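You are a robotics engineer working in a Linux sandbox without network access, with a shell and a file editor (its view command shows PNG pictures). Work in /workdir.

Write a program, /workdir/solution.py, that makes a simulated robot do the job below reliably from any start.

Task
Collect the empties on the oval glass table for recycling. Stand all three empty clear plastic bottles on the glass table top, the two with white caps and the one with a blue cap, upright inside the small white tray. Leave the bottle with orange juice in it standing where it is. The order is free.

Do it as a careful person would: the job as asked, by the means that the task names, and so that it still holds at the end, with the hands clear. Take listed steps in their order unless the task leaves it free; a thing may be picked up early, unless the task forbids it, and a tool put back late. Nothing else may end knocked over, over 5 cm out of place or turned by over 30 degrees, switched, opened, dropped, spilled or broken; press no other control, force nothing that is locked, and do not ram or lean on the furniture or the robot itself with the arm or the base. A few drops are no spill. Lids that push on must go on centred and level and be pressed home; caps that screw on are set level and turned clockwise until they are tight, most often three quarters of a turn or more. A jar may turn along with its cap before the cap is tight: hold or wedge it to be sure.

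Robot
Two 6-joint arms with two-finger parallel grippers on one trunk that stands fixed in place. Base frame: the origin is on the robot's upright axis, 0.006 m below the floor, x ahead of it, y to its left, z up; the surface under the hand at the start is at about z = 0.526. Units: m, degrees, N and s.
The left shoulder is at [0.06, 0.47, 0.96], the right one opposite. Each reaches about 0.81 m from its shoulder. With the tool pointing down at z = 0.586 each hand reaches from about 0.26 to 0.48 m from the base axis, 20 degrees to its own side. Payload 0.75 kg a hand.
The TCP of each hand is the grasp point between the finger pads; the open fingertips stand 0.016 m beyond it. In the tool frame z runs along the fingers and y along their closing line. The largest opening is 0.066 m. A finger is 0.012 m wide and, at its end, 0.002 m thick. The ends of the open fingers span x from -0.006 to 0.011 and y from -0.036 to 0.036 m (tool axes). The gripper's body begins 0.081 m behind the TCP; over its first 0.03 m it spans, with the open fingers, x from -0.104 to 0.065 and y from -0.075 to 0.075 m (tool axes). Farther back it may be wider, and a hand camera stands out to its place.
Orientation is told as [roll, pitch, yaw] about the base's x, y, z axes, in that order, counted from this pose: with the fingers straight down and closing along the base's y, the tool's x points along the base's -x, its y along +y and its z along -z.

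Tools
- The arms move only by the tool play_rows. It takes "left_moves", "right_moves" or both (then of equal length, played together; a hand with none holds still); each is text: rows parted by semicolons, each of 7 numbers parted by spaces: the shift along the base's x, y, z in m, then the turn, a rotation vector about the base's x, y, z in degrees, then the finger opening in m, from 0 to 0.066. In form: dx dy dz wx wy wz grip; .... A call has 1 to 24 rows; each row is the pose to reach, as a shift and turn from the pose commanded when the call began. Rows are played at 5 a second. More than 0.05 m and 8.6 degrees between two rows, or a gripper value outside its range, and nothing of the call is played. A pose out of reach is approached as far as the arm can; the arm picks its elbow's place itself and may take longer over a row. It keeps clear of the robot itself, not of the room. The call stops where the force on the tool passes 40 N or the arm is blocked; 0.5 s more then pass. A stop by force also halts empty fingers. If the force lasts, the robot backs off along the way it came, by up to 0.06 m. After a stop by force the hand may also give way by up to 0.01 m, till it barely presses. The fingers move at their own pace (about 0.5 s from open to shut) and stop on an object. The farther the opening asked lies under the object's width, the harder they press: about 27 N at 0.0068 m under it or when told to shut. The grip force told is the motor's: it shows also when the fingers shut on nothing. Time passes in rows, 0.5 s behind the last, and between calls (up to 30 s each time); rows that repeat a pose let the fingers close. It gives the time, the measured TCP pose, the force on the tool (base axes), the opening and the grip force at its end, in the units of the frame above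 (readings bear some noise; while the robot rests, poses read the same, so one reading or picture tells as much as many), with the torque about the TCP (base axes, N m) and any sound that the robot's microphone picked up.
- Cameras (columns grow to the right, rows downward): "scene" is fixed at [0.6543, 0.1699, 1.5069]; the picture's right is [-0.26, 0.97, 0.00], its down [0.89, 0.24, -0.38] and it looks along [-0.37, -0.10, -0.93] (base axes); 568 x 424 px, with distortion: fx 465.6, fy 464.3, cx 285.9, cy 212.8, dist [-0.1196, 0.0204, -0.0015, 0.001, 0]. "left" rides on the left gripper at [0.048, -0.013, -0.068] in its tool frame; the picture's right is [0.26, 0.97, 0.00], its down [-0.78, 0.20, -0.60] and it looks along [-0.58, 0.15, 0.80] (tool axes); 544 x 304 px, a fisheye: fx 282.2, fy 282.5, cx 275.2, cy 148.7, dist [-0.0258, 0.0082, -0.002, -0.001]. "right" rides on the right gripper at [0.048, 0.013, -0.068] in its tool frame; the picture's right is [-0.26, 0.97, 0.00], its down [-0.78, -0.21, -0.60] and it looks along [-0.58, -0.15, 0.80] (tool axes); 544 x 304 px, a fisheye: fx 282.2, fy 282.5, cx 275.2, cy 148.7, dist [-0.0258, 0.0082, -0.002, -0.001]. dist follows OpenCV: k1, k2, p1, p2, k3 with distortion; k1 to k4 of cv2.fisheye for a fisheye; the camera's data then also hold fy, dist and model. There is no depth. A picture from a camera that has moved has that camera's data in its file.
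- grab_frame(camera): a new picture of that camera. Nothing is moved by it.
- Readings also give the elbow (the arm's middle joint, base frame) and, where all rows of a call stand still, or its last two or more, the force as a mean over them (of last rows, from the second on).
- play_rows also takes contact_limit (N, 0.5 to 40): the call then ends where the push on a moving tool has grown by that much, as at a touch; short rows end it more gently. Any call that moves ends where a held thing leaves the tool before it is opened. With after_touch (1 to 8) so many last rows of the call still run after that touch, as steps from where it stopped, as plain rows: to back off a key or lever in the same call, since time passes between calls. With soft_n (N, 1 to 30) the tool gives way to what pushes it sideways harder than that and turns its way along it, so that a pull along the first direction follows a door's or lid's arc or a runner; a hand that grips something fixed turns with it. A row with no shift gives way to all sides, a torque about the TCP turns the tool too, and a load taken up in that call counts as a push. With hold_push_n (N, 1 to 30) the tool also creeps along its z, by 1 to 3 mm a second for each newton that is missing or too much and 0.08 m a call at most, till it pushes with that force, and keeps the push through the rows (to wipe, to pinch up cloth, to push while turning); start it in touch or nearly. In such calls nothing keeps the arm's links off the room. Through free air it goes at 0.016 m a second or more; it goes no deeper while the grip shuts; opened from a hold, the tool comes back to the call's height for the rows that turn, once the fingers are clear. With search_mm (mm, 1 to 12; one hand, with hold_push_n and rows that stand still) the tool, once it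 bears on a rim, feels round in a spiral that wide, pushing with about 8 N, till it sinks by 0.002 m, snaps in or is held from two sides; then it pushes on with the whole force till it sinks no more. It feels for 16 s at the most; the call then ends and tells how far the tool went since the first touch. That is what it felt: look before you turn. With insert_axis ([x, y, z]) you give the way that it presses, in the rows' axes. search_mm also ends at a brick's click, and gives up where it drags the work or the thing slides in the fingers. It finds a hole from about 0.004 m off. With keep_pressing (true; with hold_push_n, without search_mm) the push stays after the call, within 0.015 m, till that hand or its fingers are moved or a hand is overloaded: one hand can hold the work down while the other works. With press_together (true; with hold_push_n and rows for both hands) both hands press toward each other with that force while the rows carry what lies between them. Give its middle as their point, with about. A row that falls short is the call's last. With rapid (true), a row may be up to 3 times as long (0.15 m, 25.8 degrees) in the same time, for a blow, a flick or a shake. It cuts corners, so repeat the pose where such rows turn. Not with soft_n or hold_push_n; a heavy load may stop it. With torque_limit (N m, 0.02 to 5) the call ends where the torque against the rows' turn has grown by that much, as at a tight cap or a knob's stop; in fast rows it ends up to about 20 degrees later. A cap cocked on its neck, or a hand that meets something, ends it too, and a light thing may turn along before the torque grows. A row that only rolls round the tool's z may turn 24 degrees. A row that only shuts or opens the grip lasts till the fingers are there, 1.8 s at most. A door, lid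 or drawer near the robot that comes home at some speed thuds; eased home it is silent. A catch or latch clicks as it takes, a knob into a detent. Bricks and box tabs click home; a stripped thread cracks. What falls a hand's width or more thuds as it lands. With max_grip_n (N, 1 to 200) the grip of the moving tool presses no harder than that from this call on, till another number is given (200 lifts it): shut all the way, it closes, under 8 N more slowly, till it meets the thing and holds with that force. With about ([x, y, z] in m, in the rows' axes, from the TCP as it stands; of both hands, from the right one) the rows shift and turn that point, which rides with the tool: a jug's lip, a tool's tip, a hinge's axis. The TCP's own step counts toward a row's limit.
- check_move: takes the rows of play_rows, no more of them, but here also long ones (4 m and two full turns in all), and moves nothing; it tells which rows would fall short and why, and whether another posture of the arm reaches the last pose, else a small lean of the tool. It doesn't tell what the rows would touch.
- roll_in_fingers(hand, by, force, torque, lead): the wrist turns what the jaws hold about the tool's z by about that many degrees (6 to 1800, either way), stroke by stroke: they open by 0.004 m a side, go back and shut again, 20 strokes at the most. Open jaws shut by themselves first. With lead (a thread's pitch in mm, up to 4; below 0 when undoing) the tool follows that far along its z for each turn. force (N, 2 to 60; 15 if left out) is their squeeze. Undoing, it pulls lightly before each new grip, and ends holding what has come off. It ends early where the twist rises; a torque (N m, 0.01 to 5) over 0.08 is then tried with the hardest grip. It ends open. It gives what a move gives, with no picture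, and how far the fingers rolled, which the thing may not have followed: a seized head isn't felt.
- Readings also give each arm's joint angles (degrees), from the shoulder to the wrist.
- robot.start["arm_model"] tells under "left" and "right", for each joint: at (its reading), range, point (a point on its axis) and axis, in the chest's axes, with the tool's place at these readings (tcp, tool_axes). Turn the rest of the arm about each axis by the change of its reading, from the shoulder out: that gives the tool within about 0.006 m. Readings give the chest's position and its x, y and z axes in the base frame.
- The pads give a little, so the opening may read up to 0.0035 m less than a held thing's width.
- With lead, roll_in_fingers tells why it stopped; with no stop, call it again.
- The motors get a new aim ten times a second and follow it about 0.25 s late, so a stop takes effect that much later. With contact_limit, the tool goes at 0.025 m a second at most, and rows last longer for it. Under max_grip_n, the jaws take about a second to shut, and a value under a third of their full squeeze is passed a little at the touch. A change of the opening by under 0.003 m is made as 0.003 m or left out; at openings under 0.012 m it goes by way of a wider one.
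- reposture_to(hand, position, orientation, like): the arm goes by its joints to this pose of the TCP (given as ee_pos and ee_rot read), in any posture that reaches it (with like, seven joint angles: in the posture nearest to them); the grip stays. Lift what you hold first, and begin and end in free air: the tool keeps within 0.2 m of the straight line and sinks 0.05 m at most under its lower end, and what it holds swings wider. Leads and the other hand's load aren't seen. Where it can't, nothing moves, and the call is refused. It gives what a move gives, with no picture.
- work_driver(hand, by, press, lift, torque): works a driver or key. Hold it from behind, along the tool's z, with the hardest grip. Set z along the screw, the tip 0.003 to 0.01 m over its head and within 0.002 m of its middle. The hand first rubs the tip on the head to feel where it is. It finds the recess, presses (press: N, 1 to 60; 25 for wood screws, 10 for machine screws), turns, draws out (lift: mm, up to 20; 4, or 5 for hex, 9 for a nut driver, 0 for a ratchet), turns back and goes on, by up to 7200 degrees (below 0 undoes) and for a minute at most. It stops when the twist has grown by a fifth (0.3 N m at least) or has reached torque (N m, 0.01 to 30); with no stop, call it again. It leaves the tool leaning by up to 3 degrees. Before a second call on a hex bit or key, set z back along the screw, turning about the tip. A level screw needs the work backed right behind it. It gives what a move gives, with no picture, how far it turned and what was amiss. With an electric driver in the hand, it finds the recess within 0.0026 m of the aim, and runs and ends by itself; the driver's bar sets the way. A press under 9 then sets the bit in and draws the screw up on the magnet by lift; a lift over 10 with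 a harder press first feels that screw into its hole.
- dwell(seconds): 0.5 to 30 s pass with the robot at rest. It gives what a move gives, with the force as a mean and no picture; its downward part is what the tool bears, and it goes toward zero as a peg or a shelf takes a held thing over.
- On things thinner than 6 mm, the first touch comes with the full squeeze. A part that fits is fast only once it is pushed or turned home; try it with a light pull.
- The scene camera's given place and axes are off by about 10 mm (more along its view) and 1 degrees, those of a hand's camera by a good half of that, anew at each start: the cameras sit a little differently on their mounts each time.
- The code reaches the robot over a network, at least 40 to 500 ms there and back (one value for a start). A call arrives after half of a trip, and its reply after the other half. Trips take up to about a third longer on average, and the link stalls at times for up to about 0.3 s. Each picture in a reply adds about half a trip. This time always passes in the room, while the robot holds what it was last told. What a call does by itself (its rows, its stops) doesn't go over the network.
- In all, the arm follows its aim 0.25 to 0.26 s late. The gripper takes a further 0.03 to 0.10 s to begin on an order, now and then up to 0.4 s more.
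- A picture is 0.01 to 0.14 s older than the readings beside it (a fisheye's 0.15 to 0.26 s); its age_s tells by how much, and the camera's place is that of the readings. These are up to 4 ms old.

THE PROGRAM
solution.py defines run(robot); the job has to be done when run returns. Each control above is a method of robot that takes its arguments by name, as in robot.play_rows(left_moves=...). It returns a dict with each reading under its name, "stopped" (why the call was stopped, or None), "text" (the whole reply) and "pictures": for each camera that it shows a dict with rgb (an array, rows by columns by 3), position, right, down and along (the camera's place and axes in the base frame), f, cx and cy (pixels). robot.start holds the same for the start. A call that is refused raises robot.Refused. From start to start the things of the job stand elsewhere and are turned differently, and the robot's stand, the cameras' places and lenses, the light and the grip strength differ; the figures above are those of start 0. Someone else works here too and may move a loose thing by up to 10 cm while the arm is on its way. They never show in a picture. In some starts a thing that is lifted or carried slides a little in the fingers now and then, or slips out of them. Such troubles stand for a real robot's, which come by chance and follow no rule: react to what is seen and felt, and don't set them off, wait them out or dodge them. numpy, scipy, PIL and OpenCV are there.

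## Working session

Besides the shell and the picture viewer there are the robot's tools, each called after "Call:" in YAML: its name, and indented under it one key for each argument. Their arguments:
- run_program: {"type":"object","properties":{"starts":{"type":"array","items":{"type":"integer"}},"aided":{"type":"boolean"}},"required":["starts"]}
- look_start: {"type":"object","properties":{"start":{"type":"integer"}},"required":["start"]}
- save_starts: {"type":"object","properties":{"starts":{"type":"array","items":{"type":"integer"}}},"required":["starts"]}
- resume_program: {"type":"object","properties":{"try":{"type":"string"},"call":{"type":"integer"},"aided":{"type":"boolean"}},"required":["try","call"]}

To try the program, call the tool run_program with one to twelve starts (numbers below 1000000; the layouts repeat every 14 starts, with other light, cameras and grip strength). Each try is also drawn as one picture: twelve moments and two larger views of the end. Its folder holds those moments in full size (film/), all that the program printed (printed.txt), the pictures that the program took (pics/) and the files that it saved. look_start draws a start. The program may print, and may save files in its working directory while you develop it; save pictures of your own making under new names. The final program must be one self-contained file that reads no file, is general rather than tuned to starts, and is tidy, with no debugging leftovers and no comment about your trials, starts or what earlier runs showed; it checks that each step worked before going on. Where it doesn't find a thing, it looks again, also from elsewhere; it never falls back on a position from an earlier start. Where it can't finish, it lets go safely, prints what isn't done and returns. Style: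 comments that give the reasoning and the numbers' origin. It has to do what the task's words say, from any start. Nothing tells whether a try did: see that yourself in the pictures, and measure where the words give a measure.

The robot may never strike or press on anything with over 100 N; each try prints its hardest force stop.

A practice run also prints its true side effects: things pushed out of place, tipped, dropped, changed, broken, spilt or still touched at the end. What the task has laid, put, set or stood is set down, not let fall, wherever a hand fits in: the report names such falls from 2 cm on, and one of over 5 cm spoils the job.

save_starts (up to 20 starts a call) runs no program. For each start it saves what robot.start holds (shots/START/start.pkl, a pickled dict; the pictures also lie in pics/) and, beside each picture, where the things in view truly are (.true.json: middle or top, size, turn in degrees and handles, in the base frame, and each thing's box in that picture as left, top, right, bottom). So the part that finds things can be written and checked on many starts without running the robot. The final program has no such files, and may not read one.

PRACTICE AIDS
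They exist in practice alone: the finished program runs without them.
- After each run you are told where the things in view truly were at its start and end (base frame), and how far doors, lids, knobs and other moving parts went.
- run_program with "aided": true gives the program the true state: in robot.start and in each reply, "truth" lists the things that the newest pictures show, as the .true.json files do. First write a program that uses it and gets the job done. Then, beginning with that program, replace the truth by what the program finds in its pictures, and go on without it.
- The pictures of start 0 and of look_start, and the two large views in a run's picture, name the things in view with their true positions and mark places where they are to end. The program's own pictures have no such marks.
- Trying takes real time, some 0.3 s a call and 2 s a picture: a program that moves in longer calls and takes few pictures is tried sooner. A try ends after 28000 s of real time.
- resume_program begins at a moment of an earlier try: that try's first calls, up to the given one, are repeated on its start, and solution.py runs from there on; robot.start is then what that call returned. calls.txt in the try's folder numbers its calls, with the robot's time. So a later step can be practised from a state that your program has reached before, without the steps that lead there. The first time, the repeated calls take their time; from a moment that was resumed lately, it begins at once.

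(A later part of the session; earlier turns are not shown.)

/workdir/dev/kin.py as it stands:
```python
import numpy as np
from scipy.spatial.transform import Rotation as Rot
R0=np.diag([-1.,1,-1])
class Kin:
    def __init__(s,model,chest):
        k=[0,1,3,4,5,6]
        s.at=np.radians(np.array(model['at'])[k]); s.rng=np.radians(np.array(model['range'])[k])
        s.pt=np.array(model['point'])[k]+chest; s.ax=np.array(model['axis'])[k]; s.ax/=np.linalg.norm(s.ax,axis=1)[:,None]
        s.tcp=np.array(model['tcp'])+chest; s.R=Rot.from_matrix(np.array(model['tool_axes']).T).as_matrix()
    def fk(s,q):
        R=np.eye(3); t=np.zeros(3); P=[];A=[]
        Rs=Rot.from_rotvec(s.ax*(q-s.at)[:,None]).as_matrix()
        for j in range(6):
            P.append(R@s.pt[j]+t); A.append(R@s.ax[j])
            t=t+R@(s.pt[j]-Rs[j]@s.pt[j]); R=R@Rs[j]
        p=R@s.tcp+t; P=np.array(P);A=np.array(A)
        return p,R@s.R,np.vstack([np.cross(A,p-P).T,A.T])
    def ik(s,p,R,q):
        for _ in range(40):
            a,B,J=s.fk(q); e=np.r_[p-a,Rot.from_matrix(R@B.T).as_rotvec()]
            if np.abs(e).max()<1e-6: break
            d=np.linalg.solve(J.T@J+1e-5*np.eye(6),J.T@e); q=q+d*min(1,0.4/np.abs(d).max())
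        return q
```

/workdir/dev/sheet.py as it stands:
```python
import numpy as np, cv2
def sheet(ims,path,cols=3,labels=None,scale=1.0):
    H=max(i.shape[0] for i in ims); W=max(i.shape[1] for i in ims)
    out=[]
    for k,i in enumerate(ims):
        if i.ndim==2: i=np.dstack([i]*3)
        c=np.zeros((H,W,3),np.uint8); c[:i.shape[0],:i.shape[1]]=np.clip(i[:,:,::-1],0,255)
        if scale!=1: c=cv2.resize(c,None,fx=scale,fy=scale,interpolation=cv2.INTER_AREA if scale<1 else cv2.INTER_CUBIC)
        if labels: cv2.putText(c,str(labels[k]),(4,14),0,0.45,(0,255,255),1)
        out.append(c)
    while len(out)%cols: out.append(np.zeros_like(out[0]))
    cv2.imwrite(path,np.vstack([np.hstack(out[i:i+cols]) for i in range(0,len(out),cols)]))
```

Call:
run_program:
  starts: [1,2,3,4,5,6,7,8,9,10,11,12]
  aided: true

```text
start 1: the program ran to its end; ended at 113 s after 97 calls; force stops 0; side effects: none; picture: runs/004_start1/film.png
truly, at the start (base frame, m): empty water bottle middle [0.498, -0.591, 0.632], turned 34.0 degrees; white tray middle [0.637, -0.385, 0.566], turned -43.0 degrees; empty water bottle middle [0.424, -0.505, 0.632], turned 150.0 degrees; empty water bottle middle [0.456, -0.204, 0.632], turned 165.0 degrees; bottle cap middle [0.424, -0.505, 0.735], turned 150.0 degrees; bottle cap middle [0.349, -0.343, 0.735], turned -166.0 degrees; bottle cap middle [0.498, -0.591, 0.735], turned 34.0 degrees; juice bottle middle [0.349, -0.343, 0.632], turned -166.0 degrees; bottle cap middle [0.456, -0.204, 0.735], turned 165.0 degrees
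truly, at the end (base frame, m): empty water bottle middle [0.638, -0.446, 0.637], turned 50.0 degrees; white tray middle [0.637, -0.385, 0.566], turned -43.0 degrees; empty water bottle middle [0.634, -0.315, 0.637], turned 176.0 degrees; empty water bottle middle [0.569, -0.383, 0.637], turned 143.0 degrees

start 2: the program ran to its end; ended at 144 s after 106 calls; force stops 1, the hardest at 40 N; side effects: bottle table tipped; bottle table tipped; picture: runs/004_start2/film.png
truly, at the start (base frame, m): empty water bottle middle [0.287, 0.438, 0.626], turned -104.0 degrees; white tray middle [0.273, 0.091, 0.56], turned 98.0 degrees; empty water bottle middle [0.4, 0.268, 0.626], turned 166.0 degrees; empty water bottle middle [0.443, -0.094, 0.626], turned 125.0 degrees; bottle cap middle [0.447, 0.006, 0.729], turned -24.0 degrees; bottle cap middle [0.287, 0.438, 0.729], turned -104.0 degrees; bottle cap middle [0.443, -0.094, 0.729], turned 125.0 degrees; bottle cap middle [0.4, 0.268, 0.729], turned 166.0 degrees; juice bottle middle [0.447, 0.006, 0.626], turned -24.0 degrees; used glass middle [0.181, 0.393, 0.57], turned 6.0 degrees
truly, at the end (base frame, m): empty water bottle middle [0.305, 0.078, 0.609], turned -172.0 degrees; white tray middle [0.251, 0.128, 0.56], turned 103.0 degrees; empty water bottle middle [0.524, 0.079, 0.551], turned 107.0 degrees; empty water bottle middle [0.224, 0.193, 0.588], turned 99.0 degrees
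touch stopped in row 2 (left hand): the force on the tool passed its limit at 40 N (the readings are from

start 3: the program ran to its end; ended at 132 s after 100 calls; force stops 0; side effects: none; picture: runs/004_start3/film.png
truly, at the start (base frame, m): empty water bottle middle [0.432, -0.071, 0.631], turned -35.0 degrees; white tray middle [0.505, 0.151, 0.565], turned -90.0 degrees; empty water bottle middle [0.241, 0.011, 0.631], turned -83.0 degrees; empty water bottle middle [0.306, 0.286, 0.631], turned -33.0 degrees; bottle cap middle [0.241, 0.011, 0.734], turned -83.0 degrees; bottle cap middle [0.306, 0.286, 0.734], turned -33.0 degrees; bottle cap middle [0.432, -0.071, 0.734], turned -35.0 degrees; bottle cap middle [0.213, 0.197, 0.734], turned -170.0 degrees; juice bottle middle [0.213, 0.197, 0.631], turned -170.0 degrees
truly, at the end (base frame, m): empty water bottle middle [0.548, 0.21, 0.636], turned -8.0 degrees; white tray middle [0.505, 0.151, 0.565], turned -90.0 degrees; empty water bottle middle [0.241, 0.011, 0.631], turned -83.0 degrees; empty water bottle middle [0.454, 0.095, 0.636], turned -40.0 degrees

start 4: the program ran to its end; ended at 144 s after 107 calls; force stops 0; side effects: none; picture: runs/004_start4/film.png
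truly, at the start (base frame, m): empty water bottle middle [0.504, 0.153, 0.621], turned -147.0 degrees; white tray middle [0.342, 0.106, 0.555], turned -49.0 degrees; empty water bottle middle [0.503, -0.144, 0.621], turned -128.0 degrees; empty water bottle middle [0.254, -0.073, 0.621], turned 67.0 degrees; bottle cap middle [0.329, -0.145, 0.724], turned -79.0 degrees; bottle cap middle [0.503, -0.144, 0.724], turned -128.0 degrees; bottle cap middle [0.504, 0.153, 0.724], turned -147.0 degrees; bottle cap middle [0.254, -0.073, 0.724], turned 67.0 degrees; juice bottle middle [0.329, -0.145, 0.621], turned -79.0 degrees; used glass middle [0.569, 0.365, 0.565], turned -49.0 degrees
truly, at the end (base frame, m): empty water bottle middle [0.274, 0.116, 0.626], turned -171.0 degrees; white tray middle [0.342, 0.106, 0.555], turned -49.0 degrees; empty water bottle middle [0.338, 0.043, 0.626], turned -104.0 degrees; empty water bottle middle [0.34, 0.173, 0.626], turned 90.0 degrees

start 5: the program ran to its end; ended at 145 s after 105 calls; force stops 0; side effects: none; picture: runs/004_start5/film.png
truly, at the start (base frame, m): empty water bottle middle [0.352, 0.153, 0.628], turned 178.0 degrees; white tray middle [0.307, -0.046, 0.562], turned -2.0 degrees; empty water bottle middle [0.473, -0.075, 0.628], turned 166.0 degrees; empty water bottle middle [0.348, -0.218, 0.628], turned 88.0 degrees; bottle cap middle [0.481, -0.227, 0.731], turned -32.0 degrees; bottle cap middle [0.352, 0.153, 0.731], turned 178.0 degrees; bottle cap middle [0.348, -0.218, 0.731], turned 88.0 degrees; bottle cap middle [0.473, -0.075, 0.731], turned 166.0 degrees; juice bottle middle [0.481, -0.227, 0.628], turned -32.0 degrees; used glass middle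 [0.274, 0.291, 0.572], turned -2.0 degrees
truly, at the end (base frame, m): empty water bottle middle [0.256, -0.001, 0.633], turned 159.0 degrees; white tray middle [0.307, -0.046, 0.562], turned -2.0 degrees; empty water bottle middle [0.257, -0.091, 0.633], turned -173.0 degrees; empty water bottle middle [0.351, -0.096, 0.633], turned 101.0 degrees

start 6: the program ran to its end; ended at 141 s after 107 calls; force stops 0; side effects: none; picture: runs/004_start6/film.png
truly, at the start (base frame, m): empty water bottle middle [0.407, -0.166, 0.636], turned -14.0 degrees; white tray middle [0.536, 0.068, 0.569], turned -142.0 degrees; empty water bottle middle [0.321, -0.064, 0.636], turned 2.0 degrees; empty water bottle middle [0.384, 0.157, 0.636], turned 62.0 degrees; bottle cap middle [0.384, 0.157, 0.739], turned 62.0 degrees; bottle cap middle [0.286, 0.094, 0.739], turned -172.0 degrees; bottle cap middle [0.407, -0.166, 0.739], turned -14.0 degrees; bottle cap middle [0.321, -0.064, 0.739], turned 2.0 degrees; juice bottle middle [0.286, 0.094, 0.636], turned -172.0 degrees
truly, at the end (base frame, m): empty water bottle middle [0.52, 0.004, 0.641], turned -10.0 degrees; white tray middle [0.536, 0.068, 0.569], turned -142.0 degrees; empty water bottle middle [0.543, 0.131, 0.641], turned 31.0 degrees; empty water bottle middle [0.466, 0.078, 0.641], turned 61.0 degrees

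start 7: the program ran to its end; ended at 128 s after 98 calls; force stops 2, the hardest at 40 N; side effects: none; picture: runs/004_start7/film.png
truly, at the start (base frame, m): empty water bottle middle [0.509, 0.67, 0.624], turned -81.0 degrees; white tray middle [0.337, 0.525, 0.558], turned -95.0 degrees; empty water bottle middle [0.566, 0.476, 0.624], turned 111.0 degrees; empty water bottle middle [0.427, 0.268, 0.624], turned 96.0 degrees; bottle cap middle [0.566, 0.476, 0.727], turned 111.0 degrees; bottle cap middle [0.543, 0.365, 0.727], turned -28.0 degrees; bottle cap middle [0.427, 0.268, 0.727], turned 96.0 degrees; bottle cap middle [0.509, 0.67, 0.727], turned -81.0 degrees; juice bottle middle [0.543, 0.365, 0.624], turned -28.0 degrees
truly, at the end (base frame, m): empty water bottle middle [0.295, 0.575, 0.629], turned -79.0 degrees; white tray middle [0.337, 0.525, 0.558], turned -95.0 degrees; empty water bottle middle [0.385, 0.569, 0.629], turned 125.0 degrees; empty water bottle middle [0.282, 0.482, 0.629], turned 131.0 degrees; bottle cap middle [0.295, 0.575, 0.732], turned -79.0 degrees; bottle cap middle [0.385, 0.569, 0.732], turned 125.0 degrees; bottle cap middle [0.282, 0.482, 0.732], turned 131.0 degrees
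touch stopped in row 2 (left hand): the force on the tool passed its limit at 40 N (the readings are from 
touch stopped in row 2 (left hand): the force on the tool passed its limit at 40 N (the readings are from

start 8: the program ran to its end; ended at 141 s after 98 calls; force stops 0; side effects: none; picture: runs/004_start8/film.png
truly, at the start (base frame, m): empty water bottle middle [0.289, -0.254, 0.624], turned 50.0 degrees; white tray middle [0.518, -0.104, 0.557], turned -4.0 degrees; empty water bottle middle [0.315, -0.039, 0.624], turned 86.0 degrees; empty water bottle middle [0.373, 0.058, 0.624], turned -177.0 degrees; bottle cap middle [0.284, 0.075, 0.727], turned 156.0 degrees; bottle cap middle [0.315, -0.039, 0.727], turned 86.0 degrees; bottle cap middle [0.373, 0.058, 0.727], turned -177.0 degrees; bottle cap middle [0.289, -0.254, 0.727], turned 50.0 degrees; juice bottle middle [0.284, 0.075, 0.624], turned 156.0 degrees; used glass middle [0.553, -0.344, 0.567], turned -174.0 degrees
truly, at the end (base frame, m): empty water bottle middle [0.477, -0.063, 0.629], turned 51.0 degrees; white tray middle [0.518, -0.104, 0.557], turned -4.0 degrees; empty water bottle middle [0.465, -0.146, 0.629], turned 65.0 degrees; empty water bottle middle [0.556, -0.153, 0.629], turned 157.0 degrees

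start 9: the program ran to its end; ended at 121 s after 98 calls; force stops 0; side effects: bottle sideboard was dropped, not set down; picture: runs/004_start9/film.png
truly, at the start (base frame, m): empty water bottle middle [0.555, -0.516, 0.62], turned 90.0 degrees; white tray middle [0.597, -0.168, 0.553], turned 58.0 degrees; empty water bottle middle [0.348, -0.407, 0.62], turned -24.0 degrees; empty water bottle middle [0.355, -0.088, 0.62], turned -65.0 degrees; bottle cap middle [0.355, -0.088, 0.723], turned -65.0 degrees; bottle cap middle [0.314, -0.2, 0.723], turned -163.0 degrees; bottle cap middle [0.348, -0.407, 0.723], turned -24.0 degrees; juice bottle middle [0.314, -0.2, 0.62], turned -163.0 degrees; bottle cap middle [0.555, -0.516, 0.723], turned 90.0 degrees
truly, at the end (base frame, m): empty water bottle middle [0.576, -0.176, 0.625], turned 137.0 degrees; white tray middle [0.598, -0.168, 0.553], turned 58.0 degrees; empty water bottle middle [0.577, -0.101, 0.625], turned 7.0 degrees; empty water bottle middle [0.615, -0.229, 0.625], turned -94.0 degrees

start 10: the program ran to its end; ended at 162 s after 99 calls; force stops 1, the hardest at 40 N; side effects: none; picture: runs/004_start10/film.png
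truly, at the start (base frame, m): empty water bottle middle [0.467, 0.565, 0.63], turned 70.0 degrees; white tray middle [0.384, 0.358, 0.563], turned 38.0 degrees; empty water bottle middle [0.589, 0.482, 0.63], turned 117.0 degrees; empty water bottle middle [0.479, 0.201, 0.63], turned -25.0 degrees; bottle cap middle [0.479, 0.201, 0.733], turned -25.0 degrees; bottle cap middle [0.467, 0.565, 0.733], turned 70.0 degrees; bottle cap middle [0.589, 0.482, 0.733], turned 117.0 degrees; bottle cap middle [0.609, 0.303, 0.733], turned 12.0 degrees; juice bottle middle [0.609, 0.303, 0.63], turned 12.0 degrees; used glass middle [0.141, 0.485, 0.573], turned 42.0 degrees
truly, at the end (base frame, m): empty water bottle middle [0.373, 0.304, 0.635], turned 27.0 degrees; white tray middle [0.384, 0.358, 0.563], turned 38.0 degrees; empty water bottle middle [0.316, 0.369, 0.635], turned 91.0 degrees; empty water bottle middle [0.448, 0.359, 0.635], turned -8.0 degrees
touch stopped in row 2 (left hand): the force on the tool passed its limit at 40 N (the readings are from

start 11: the program ran to its end; ended at 122 s after 99 calls; force stops 0; side effects: none; picture: runs/004_start11/film.png
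truly, at the start (base frame, m): empty water bottle middle [0.549, -0.641, 0.622], turned -43.0 degrees; white tray middle [0.605, -0.274, 0.556], turned 43.0 degrees; empty water bottle middle [0.375, -0.46, 0.622], turned 14.0 degrees; empty water bottle middle [0.38, -0.152, 0.622], turned -86.0 degrees; bottle cap middle [0.375, -0.46, 0.725], turned 14.0 degrees; bottle cap middle [0.38, -0.152, 0.725], turned -86.0 degrees; bottle cap middle [0.339, -0.29, 0.725], turned -168.0 degrees; bottle cap middle [0.549, -0.641, 0.725], turned -43.0 degrees; juice bottle middle [0.339, -0.29, 0.622], turned -168.0 degrees
truly, at the end (base frame, m): empty water bottle middle [0.537, -0.275, 0.627], turned -1.0 degrees; white tray middle [0.606, -0.274, 0.556], turned 43.0 degrees; empty water bottle middle [0.608, -0.213, 0.627], turned 38.0 degrees; empty water bottle middle [0.599, -0.335, 0.627], turned -118.0 degrees

start 12: the program ran to its end; ended at 126 s after 100 calls; force stops 0; side effects: none; picture: runs/004_start12/film.png
truly, at the start (base frame, m): empty water bottle middle [0.302, -0.133, 0.636], turned 86.0 degrees; white tray middle [0.495, -0.18, 0.57], turned 3.0 degrees; empty water bottle middle [0.285, 0.005, 0.636], turned -106.0 degrees; empty water bottle middle [0.431, 0.074, 0.636], turned -90.0 degrees; bottle cap middle [0.431, 0.074, 0.739], turned -90.0 degrees; bottle cap middle [0.313, 0.096, 0.739], turned 146.0 degrees; bottle cap middle [0.285, 0.005, 0.739], turned -106.0 degrees; bottle cap middle [0.302, -0.133, 0.739], turned 86.0 degrees; juice bottle middle [0.313, 0.096, 0.636], turned 146.0 degrees; used glass middle [0.499, -0.427, 0.58], turned 176.0 degrees
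truly, at the end (base frame, m): empty water bottle middle [0.444, -0.226, 0.641], turned 64.0 degrees; white tray middle [0.495, -0.18, 0.57], turned 3.0 degrees; empty water bottle middle [0.445, -0.145, 0.641], turned -130.0 degrees; empty water bottle middle [0.546, -0.228, 0.641], turned -118.0 degrees
```

```bash
cd /workdir; cat > dev/events.py <<'EOF'
import pickle,sys,glob; sys.path.insert(0,'dev')
from kin import *
np.set_printoptions(precision=1,suppress=True,linewidth=200)
def events(d):
    L=pickle.load(open(d+'/log.pkl','rb')); prev=None; poff=None
    print('==',d)
    for i,(tag,h,aim,rep) in enumerate(L):
        if 'left_ee_pos' not in rep or 'truth' not in rep: continue
        T=rep['truth']; cur={}
        for t in T:
            if t['name'] in('empty water bottle','white tray','juice bottle','used glass'): cur[(t['name'],sum(k[0]==t['name'] for k in cur))]=t
        held=None
        if h in('left','right') and 0.02<rep[h+'_width']<0.04 and rep[h+'_gripper_force']>5:
            p=np.array(rep[h+'_ee_pos']); R=Rot.from_euler('xyz',rep[h+'_ee_rot'],degrees=True).as_matrix()@R0
            held=min((k for k in cur if k[0]=='empty water bottle'),key=lambda k:np.linalg.norm(cur[k]['centre']-p+[0,0,0.1]))
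            off=R.T@(cur[held]['centre']-p)*1000
            cp=[R.T@(t['centre']-p)*1000 for t in T if t['name']=='bottle cap']; cp=min(cp,key=np.linalg.norm) if cp else None
            if poff is None or np.linalg.norm(off-poff)>5: print(i,tag,rep['time'],h,'held',held[1],'cap',cp,'mid',off,'tilt',cur[held]['tilt'],'w',rep[h+'_width']); poff=off
        else: poff=None
        if prev:
            for k in cur:
                if k!=held and k in prev:
                    dd=np.array(cur[k]['centre'])-prev[k]['centre']
                    if np.linalg.norm(dd)>0.004: print(i,tag,rep['time'],'   MOVED',k,dd*1000,'tilt',cur[k]['tilt'],'w',rep[h+'_width'])
        if rep['stopped']: print(i,tag,rep['stopped'][:150])
        elif 'short' in rep['text']: print(i,tag,rep['text'].split('1.0]]')[-1][:250].strip())
        prev={**(prev or {}),**cur}
if __name__=='__main__':
    for d in sys.argv[1:]: events(d)
EOF
python3 dev/events.py runs/004_start{1,2,3,4,5,6,7,8,9,10,11,12}
```

```text
== runs/004_start1
17 shut 25.6 right held 1 cap [ 1.  -1.7 -3.7] mid [ 9.9 -0.7 98.9] tilt 1 w 0.0305
20 lift 29.2 right held 1 cap [ 1.2  1.8 -2.4] mid [  8.9   4.9 100.3] tilt 2 w 0.0305
34 open 44.1    MOVED ('empty water bottle', 1) [-1.  5.  0.] tilt 1 w 0.066
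44 shut 54.8 right held 0 cap [ 1.8  0.4 -2.9] mid [  6.2   1.2 100. ] tilt 0 w 0.0306
61 open 73.9    MOVED ('empty water bottle', 0) [-4.  1.  0.] tilt 0 w 0.0655
71 shut 84.6 right held 2 cap [ 3.1 -3.8 -3.4] mid [ 3.9 -1.4 99.6] tilt 1 w 0.03
88 open 103.6    MOVED ('empty water bottle', 2) [-4.  4.  0.] tilt 1 w 0.066
== runs/004_start2
21 shut 38.1 right held 2 cap [ 1.5 -6.3 -2.3] mid [  2.   -4.7 100.7] tilt 1 w 0.0308
30 touch 
31 touch 
32 touch 
33 touch 
34 touch 
35 touch 
36 touch 
37 touch 
38 open 58.5    MOVED ('empty water bottle', 2) [ 22.  -7. -28.] tilt 2 w 0.0659
39 leave 59.8    MOVED ('empty water bottle', 2) [ 5. -1.  0.] tilt 1 w 0.0659
53 shut 80.1 left held 0 cap [ 5.7 -5.  -2.4] mid [  7.2  -3.8 100.6] tilt 1 w 0.0302
57 carry 87.8 left held 0 cap [ -4.3 -15.9  -2.1] mid [ -2.6 -13.4 100.9] tilt 3 w 0.0302
58 over 89.4    MOVED ('empty water bottle', 2) [-47.   8.   2.] tilt 10 w 0.0302
61 low 91.8 left held 0 cap [-10.4 -18.7  -3.6] mid [ 20.3 -18.5  94.2] tilt 10 w 0.0308
61 low 91.8    MOVED ('empty water bottle', 2) [ 48.  28. -49.] tilt 71 w 0.0308
64 touch 95.3 left held 0 cap [-17.  -17.8  -2. ] mid [ 45.3 -13.1  79.8] tilt 37 w 0.0313
64 touch 95.3    MOVED ('white tray', 0) [-21.  37.   0.] tilt 0 w 0.0313
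64 touch 95.3    MOVED ('empty water bottle', 2) [-43. 132.   4.] tilt 70 w 0.0313
70 open 102.1    MOVED ('empty water bottle', 0) [ 20. -11. -22.] tilt 71 w 0.0659
80 shut 112.9 left held 1 cap [  1.1 -11.7  -1.5] mid [  2.1 -11.2 101.5] tilt 1 w 0.0302
84 carry 118.5 left held 1 cap [ -4.2 -14.   -2.5] mid [ -3.3 -13.1 100.5] tilt 1 w 0.0302
88 low 122.9    MOVED ('empty water bottle', 0) [ 5.  1. -8.] tilt 55 w 0.0435
88 low 122.9    MOVED ('empty water bottle', 1) [ 11. -14. -35.] tilt 6 w 0.0435
89 touch stopped in row 2 (left hand): the force on the tool passed its limit at 40 N (the readings are from after the stop); the commanded pose is now the mea
90 touch 125.3 left held 1 cap [-11.2 -16.6 -31.5] mid [ 10.7 -17.3  69.9] tilt 7 w 0.0397
97 open 132.6    MOVED ('empty water bottle', 0) [-4.  0.  0.] tilt 55 w 0.0656
97 open 132.6    MOVED ('empty water bottle', 1) [ 163.  -40. -135.] tilt 88 w 0.0656
98 leave 134.0    MOVED ('empty water bottle', 1) [ 72. -34. -17.] tilt 90 w 0.0656
== runs/004_start3
18 shut 30.3 left held 0 cap [4.  6.3 0.5] mid [47.8  4.  93.7] tilt 1 w 0.0316
26 low 42.2 left held 0 cap [5.1 9.3 2.8] mid [48.8  9.  96.1] tilt 1 w 0.0316
32 touch 48.7 left held 0 cap [ 5.  10.5  2.2] mid [54.2  9.4 92.8] tilt 2 w 0.0316
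35 open 52.3    MOVED ('empty water bottle', 0) [-8.  4.  0.] tilt 2 w 0.0657
46 shut 65.7 left held 2 cap [ 0.9  2.4 -2.8] mid [  1.3   0.7 100.2] tilt 1 w 0.0304
49 lift 69.8 left held 2 cap [ 2.2 -5.5 -3.8] mid [  2.1 -13.4  99.2] tilt 4 w 0.0301
51 over 74.3 left held 2 cap [ 2.1 -0.3 -4.7] mid [ 2.3 -7.7 98.3] tilt 4 w 0.0301
63 open 87.8    MOVED ('empty water bottle', 2) [-5. -4. -1.] tilt 1 w 0.066
69 near 
71 at 
73 at2 
== runs/004_start4
21 shut 35.8 right held 1 cap [ 1.2  1.1 -1.8] mid [  6.4   1.4 101.1] tilt 0 w 0.0304
53 shut 79.5 left held 2 cap [ 1.2 -3.2 -4.1] mid [ 2.3 -2.5 98.9] tilt 1 w 0.0304
68 touch 97.2 left held 2 cap [ 0.9 -2.6 -3.2] mid [ 8.  -2.  99.6] tilt 2 w 0.0304
70 open 100.7    MOVED ('empty water bottle', 2) [-4.  7.  0.] tilt 1 w 0.066
81 shut 111.7 left held 0 cap [ 3.2 -2.8 -1.1] mid [  4.6  -0.9 101.9] tilt 1 w 0.0304
97 touch 130.2 left held 0 cap [ 0.9 -3.4 -1.3] mid [ 10.6  -3.  101.4] tilt 3 w 0.0304
98 open 132.8    MOVED ('empty water bottle', 0) [-2.  5. -1.] tilt 0 w 0.066
== runs/004_start5
17 shut 28.4 right held 1 cap [ 0.8  4.9 -3. ] mid [  1.1   2.1 100. ] tilt 1 w 0.0307
21 carry 34.7 right held 1 cap [-0.2  2.8 -2.1] mid [ -0.4  -2.7 100.9] tilt 2 w 0.0303
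25 low 38.9 right held 1 cap [ 0.1  5.4 -2.9] mid [ -0.8   2.2 100.1] tilt 2 w 0.0303
33 touch 47.4 right held 1 cap [-0.9  6.6 -2.3] mid [  5.8   3.4 100.6] tilt 3 w 0.0301
34 open 49.2    MOVED ('empty water bottle', 1) [ 0. -6. -1.] tilt 0 w 0.066
48 shut 70.9 left held 0 cap [ 2.8 -2.2 -1.9] mid [  3.7  -2.2 101.1] tilt 0 w 0.0304
79 shut 113.4 right held 2 cap [ 0.9  5.4 -3.7] mid [ 0.8  3.1 99.3] tilt 1 w 0.0303
82 lift 117.3 right held 2 cap [ 0.6  1.2 -3.3] mid [ 0.9 -2.4 99.7] tilt 2 w 0.0303
87 low 123.3 right held 2 cap [-0.1  5.7 -3.8] mid [-0.3  2.9 99.2] tilt 2 w 0.0303
95 touch 131.5 right held 2 cap [-1.   5.8 -3.7] mid [ 4.7  2.9 99.2] tilt 3 w 0.0301
96 open 133.2    MOVED ('empty water bottle', 2) [ 0. -4.  0.] tilt 0 w 0.066
== runs/004_start6
22 shut 38.3 right held 0 cap [ 0.9 -6.1 -4.2] mid [47.2 -2.6 87.8] tilt 2 w 0.0315
38 touch 55.6 right held 0 cap [-0.3 -6.3 -3.8] mid [51.5 -1.8 85.3] tilt 3 w 0.0313
39 open 58.2    MOVED ('empty water bottle', 0) [-5.  2. -1.] tilt 0 w 0.066
54 shut 80.9 left held 1 cap [ 4.5 -1.3 -1.1] mid [ 17.3  -1.3 101.1] tilt 0 w 0.0315
81 shut 112.5 left held 2 cap [ 1.3 -0.3 -2.4] mid [  2.3  -0.1 100.6] tilt 0 w 0.0298
== runs/004_start7
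17 shut 27.6 left held 1 cap [-0.5  0.2 -3.3] mid [ 0.2  0.  99.7] tilt 0 w 0.0299
33 touch 47.1 left held 1 cap [-1.3  0.1 -2.9] mid [ 6.4  0.3 99.9] tilt 2 w 0.0299
34 open 48.9    MOVED ('empty water bottle', 1) [-3. -4.  0.] tilt 1 w 0.066
45 shut 60.9 left held 0 cap [ 0.3 -0.4 -1.7] mid [  0.5  -0.8 101.3] tilt 0 w 0.0301
60 touch 79.6 left held 0 cap [-0.6  0.3 -2.3] mid [  8.    0.2 100.5] tilt 3 w 0.0299
60 touch stopped in row 2 (left hand): the force on the tool passed its limit at 40 N (the readings are from after the stop); the commanded pose is now the mea
62 open 83.3    MOVED ('empty water bottle', 0) [-3. -4.  0.] tilt 2 w 0.066
72 shut 95.2 left held 2 cap [ 0.5  1.6 -4.3] mid [ 0.6  1.1 98.7] tilt 1 w 0.0313
86 touch 112.6 left held 2 cap [-0.   0.1 -1.9] mid [  5.8  -0.  101. ] tilt 2 w 0.0301
87 touch stopped in row 2 (left hand): the force on the tool passed its limit at 40 N (the readings are from after the stop); the commanded pose is now the mea
89 open 117.4    MOVED ('empty water bottle', 2) [-6. -1. -2.] tilt 0 w 0.0658
== runs/004_start8
18 shut 33.2 right held 2 cap [ 5.5 -0.3  2.1] mid [ 28.1  -0.6 102.5] tilt 0 w 0.0308
34 touch 54.8 right held 2 cap [5.3 1.1 1.7] mid [ 32.8   0.8 100. ] tilt 2 w 0.0308
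35 open 57.2    MOVED ('empty water bottle', 2) [-4. -2. -1.] tilt 0 w 0.0655
45 shut 70.2 right held 0 cap [ 0.4  0.4 -3.6] mid [ 5.6 -1.  99.2] tilt 0 w 0.0308
72 shut 105.3 right held 1 cap [ 2.7 -2.2 -3.4] mid [ 3.6 -0.8 99.6] tilt 1 w 0.0312
== runs/004_start9
18 shut 28.6 right held 1 cap [  7.2 -12.5  -3.4] mid [ 39.3 -12.   94.5] tilt 0 w 0.0295
21 lift 32.6 right held 1 cap [ 6.3  1.1 -3.6] mid [37.3  8.2 93.5] tilt 4 w 0.0295
22 carry 36.5 right held 1 cap [ 7.4 -3.5 -6.7] mid [39.8  3.6 91.1] tilt 4 w 0.0295
35 open 49.2    MOVED ('empty water bottle', 1) [-2.  4. -1.] tilt 1 w 0.0659
45 shut 59.1 right held 2 cap [ 0.2 -4.6 -4.2] mid [13.  -3.5 98. ] tilt 1 w 0.031
48 lift 62.8 right held 2 cap [ 2.9  0.1 -4.4] mid [15.1  4.2 97.8] tilt 2 w 0.031
53 low 69.9 right held 2 cap [-0.8 -3.3 -3.1] mid [12.2 -0.1 99.1] tilt 2 w 0.031
72 shut 89.9 right held 0 cap [ 2.  -1.5 -4. ] mid [ 4.  -0.8 99. ] tilt 1 w 0.031
73 lift0 91.3 right held 0 cap [ 2.3 -2.3 -1.6] mid [  1.8   6.1 101.4] tilt 5 w 0.0302
88 touch 108.9 right held 0 cap [ 3.4 -2.8 -4.2] mid [ 7.4  6.2 98.7] tilt 5 w 0.0299
89 open 110.7    MOVED ('empty water bottle', 0) [-6.  6. -1.] tilt 1 w 0.0659
90 leave 112.3    MOVED ('empty water bottle', 0) [ 2.  9. 57.] tilt 3 w 0.0659
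92 up 113.6    MOVED ('empty water bottle', 0) [ 37. -25. -12.] tilt 37 w 0.0659
92 up 113.6    MOVED ('empty water bottle', 2) [ 8. -8.  2.] tilt 6 w 0.0659
93 full 114.6    MOVED ('empty water bottle', 0) [ 13.  16. -44.] tilt 3 w 0.0659
93 full 114.6    MOVED ('empty water bottle', 2) [-5. -2. -1.] tilt 3 w 0.0659
95 up 116.0    MOVED ('empty water bottle', 0) [-2. -4. -1.] tilt 0 w 0.0659
95 up 116.0    MOVED ('empty water bottle', 2) [ 0.  6. -1.] tilt 0 w 0.0659
== runs/004_start10
17 shut 37.3 left held 1 cap [ 4.6 -1.9 -2.8] mid [  3.9   1.3 100.2] tilt 1 w 0.0308
21 carry 45.5 left held 1 cap [ 3.1  5.3 -0.5] mid [  3.8  12.  102.5] tilt 4 w 0.0306
25 low 51.0 left held 1 cap [ 4.  -0.  -1.2] mid [  4.    3.3 101.8] tilt 2 w 0.0306
32 touch 60.2 left held 1 cap [ 3.8 -1.4 -3. ] mid [ 8.6  1.  99.9] tilt 2 w 0.0301
33 touch stopped in row 2 (left hand): the force on the tool passed its limit at 40 N (the readings are from after the stop); the commanded pose is now the mea
34 open 63.2    MOVED ('empty water bottle', 1) [-3.  4. -1.] tilt 0 w 0.0658
45 shut 82.1 left held 2 cap [ 0.3  0.7 -3.1] mid [ 0.7  1.9 99.9] tilt 1 w 0.0308
46 lift0 83.8    MOVED ('empty water bottle', 2) [ 4.  2. 51.] tilt 3 w 0.0306
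48 lift 86.8 left held 2 cap [-0.4  2.5 -0.1] mid [ -0.3   9.2 102.9] tilt 4 w 0.0306
53 low 94.6 left held 2 cap [ 0.2 -0.5 -1.2] mid [  0.7   3.6 101.8] tilt 3 w 0.0306
61 touch 105.0 left held 2 cap [-0.1 -1.5 -2. ] mid [  7.8   3.4 100.8] tilt 4 w 0.0306
62 open 107.1    MOVED ('empty water bottle', 2) [-3.  6. -1.] tilt 0 w 0.0655
73 shut 122.5 left held 0 cap [ 1.6 -2.5 -3.1] mid [ 1.9 -1.4 99.9] tilt 1 w 0.0306
76 lift 127.3 left held 0 cap [ 1.5 -1.  -1.6] mid [  3.4   6.4 100.4] tilt 4 w 0.0306
77 carry 130.6 left held 0 cap [ 0.5  4.7 -0.2] mid [  2.9  11.6 102.9] tilt 4 w 0.0306
81 low 136.0 left held 0 cap [ 0.3  0.4 -0.5] mid [  3.3   4.9 102.5] tilt 2 w 0.0306
89 touch 146.5 left held 0 cap [-0.1 -0.4 -2.1] mid [ 10.5   3.1 100.6] tilt 4 w 0.0306
90 open 148.4    MOVED ('empty water bottle', 0) [-3.  7. -1.] tilt 0 w 0.066
== runs/004_start11
18 shut 28.0 right held 1 cap [ 4.9 -1.7 -2. ] mid [23.2 -2.9 99.4] tilt 0 w 0.0302
45 shut 59.6 right held 2 cap [ 0.3  0.6 -2.3] mid [  0.5   0.8 100.7] tilt 0 w 0.0298
73 shut 91.9 right held 0 cap [ 2.5 -0.9 -0.2] mid [  3.3   0.3 102.8] tilt 1 w 0.03
90 open 112.9    MOVED ('empty water bottle', 0) [-5.  3.  0.] tilt 2 w 0.0659
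91 leave 114.3    MOVED ('empty water bottle', 0) [ 3. -3. -1.] tilt 1 w 0.0659
== runs/004_start12
18 shut 28.5 right held 2 cap [  3.7 -10.7   0.7] mid [48.9 -6.6 93.4] tilt 2 w 0.0313
22 carry 35.6 right held 2 cap [ 0.6 -5.4  3.5] mid [44.9 -2.7 96.5] tilt 2 w 0.0313
26 low 39.7 right held 2 cap [  1.1 -10.3   3.6] mid [45.2 -8.1 96.7] tilt 1 w 0.0313
33 touch 47.0 right held 2 cap [  0.6 -10.8   3.3] mid [50.7 -9.2 93.4] tilt 2 w 0.0313
35 open 49.5    MOVED ('empty water bottle', 2) [-5. -1. -1.] tilt 0 w 0.0657
46 shut 62.5 right held 1 cap [ 2.4 -6.6 -2.5] mid [  3.1  -4.7 100.5] tilt 1 w 0.0304
63 open 83.2    MOVED ('empty water bottle', 1) [-4. -1. -1.] tilt 0 w 0.066
74 shut 94.6 right held 0 cap [ 4.3 -6.7 -2.2] mid [  4.7  -3.5 100.8] tilt 2 w 0.0304
77 lift 98.5 right held 0 cap [ 3.7 -4.  -2.1] mid [  4.    1.4 100.9] tilt 4 w 0.0304
91 open 115.1    MOVED ('empty water bottle', 0) [-5.  2. -1.] tilt 0 w 0.0657
```

```bash
cd /workdir; python3 -c "
import pickle,sys; sys.path.insert(0,'dev')
from sheet import *
for s,ii in [(2,[26,29,30,37]),(3,[69,71,73,74]),(9,[87,88,89,90])]:
    L=pickle.load(open(f'runs/004_start{s}/log.pkl','rb'))
    for i in ii:
        tag,h,aim,r=L[i]; 
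        print(s,i,tag,h,None if aim is None else aim[0].round(3),r[h+'_ee_pos'],r[h+'_ee_rot'],r[h+'_joint angles'],r[h+'_force'],r[h+'_width'],[l for l in r['text'].split('\n') if 'short' in l])
        if s==9: print([t['centre'] for t in r['truth'] if t['name']=='bottle cap'])
ims=[(str(i)+t,r['pictures'][h]['rgb']) for i,(t,h,a,r) in enumerate(L) if i>66 and 'taken' in r][:6]
sheet([i for t,i in ims],'my/a.png',3,[t for t,i in ims])
"
```

```text
2 26 over right [0.236 0.038 0.842] [0.2352, 0.0369, 0.8459] [0.1, -0.3, 71.1] [70.9, 43.5, 0.0, 64.2, 0.2, 72.1, -0.3] [0.8, 2.6, 5.2] 0.0311 []
2 29 low right [0.236 0.038 0.752] [0.2367, 0.0388, 0.7616] [-0.2, -0.8, 71.1] [70.9, 51.1, 0.0, 66.8, -0.2, 61.3, -0.1] [2.0, 3.1, 4.7] 0.0311 []
2 30 touch right None [0.2365, 0.0387, 0.7609] [-0.2, -0.8, 71.1] [70.9, 51.2, 0.0, 66.9, -0.2, 61.1, -0.1] [1.0, 3.1, 4.8] 0.0311 ["right hand out of reach, approached as far as the arm can: row 2 (row 2: the arm would meet the robot's body; short by 0.004 m and 0.0 degrees)"]
2 37 touch right None [0.2365, 0.0387, 0.7609] [-0.2, -0.8, 71.1] [70.9, 51.2, 0.0, 66.9, -0.2, 61.1, -0.1] [1.7, 3.2, 4.6] 0.0311 ["right hand out of reach, approached as far as the arm can: row 2 (row 2: the arm would meet the robot's body; short by 0.005 m and 0.0 degrees)"]
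3 69 near left [0.241 0.011 0.787] [0.2372, 0.0245, 0.7934] [0.0, 0.9, -68.4] [68.3, 38.2, 0.0, 85.3, 0.0, 57.4, -0.1] [-5.7, 16.8, 3.6] 0.066 ["left hand out of reach, approached as far as the arm can: row 4 (row 4: the arm would meet the robot's body; short by 0.014 m and 0.0 degrees)"]
3 71 at left [0.241 0.011 0.732] [0.2373, 0.0245, 0.7926] [0.0, 0.9, -68.4] [68.3, 38.3, 0.0, 85.3, 0.0, 57.3, -0.1] [-5.9, 16.7, 3.7] 0.066 ["left hand out of reach, approached as far as the arm can: row 1 (row 1: the arm would meet the robot's body; short by 0.01 m and 0.0 degrees)"]
3 73 at2 left [0.241 0.011 0.732] [0.2373, 0.0245, 0.7926] [0.0, 0.9, -68.4] [68.3, 38.3, 0.0, 85.3, 0.0, 57.3, -0.1] [-5.6, 17.0, 4.9] 0.066 ["left hand out of reach, approached as far as the arm can: row 1 (row 1: the arm would meet the robot's body; short by 0.01 m and 0.0 degrees)"]
3 74 shut left None [0.2375, 0.0231, 0.7927] [0.0, 0.7, -68.4] [68.3, 38.4, 0.0, 85.0, 0.0, 57.3, -0.1] [-4.0, 13.6, 3.3] 0.0 []
9 87 touch right None [0.5358, -0.1835, 0.7248] [0.1, -1.5, 31.2] [31.0, 58.3, 0.0, 60.1, 0.2, 60.1, -0.4] [-14.4, -9.0, 12.7] 0.0302 []
[[0.534, -0.187, 0.729], [0.612, -0.225, 0.728], [0.577, -0.101, 0.728], [0.314, -0.2, 0.723]]
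9 88 touch right None [0.5386, -0.1817, 0.7249] [0.2, -2.1, 31.2] [31.0, 58.6, 0.0, 59.6, 0.2, 59.8, -0.4] [-17.7, -10.6, 14.8] 0.0299 []
[[0.537, -0.186, 0.729], [0.612, -0.225, 0.728], [0.577, -0.101, 0.728], [0.314, -0.2, 0.723]]
9 89 open right None [0.535, -0.1841, 0.7132] [0.1, -1.1, 31.4] [31.0, 59.7, 0.0, 59.6, 0.1, 59.6, -0.5] [-8.0, -4.5, 4.1] 0.0659 []
[[0.526, -0.173, 0.728], [0.612, -0.225, 0.728], [0.577, -0.101, 0.728], [0.314, -0.2, 0.723]]
9 90 leave right [ 0.535 -0.185  0.785] [0.5351, -0.1837, 0.7789] [0.1, 0.2, 31.2] [31.0, 53.7, 0.0, 58.0, 0.1, 68.6, -0.3] [-0.3, 0.2, -9.1] 0.0659 []
[[0.53, -0.168, 0.785], [0.612, -0.225, 0.728], [0.577, -0.101, 0.728], [0.314, -0.2, 0.723]]
```

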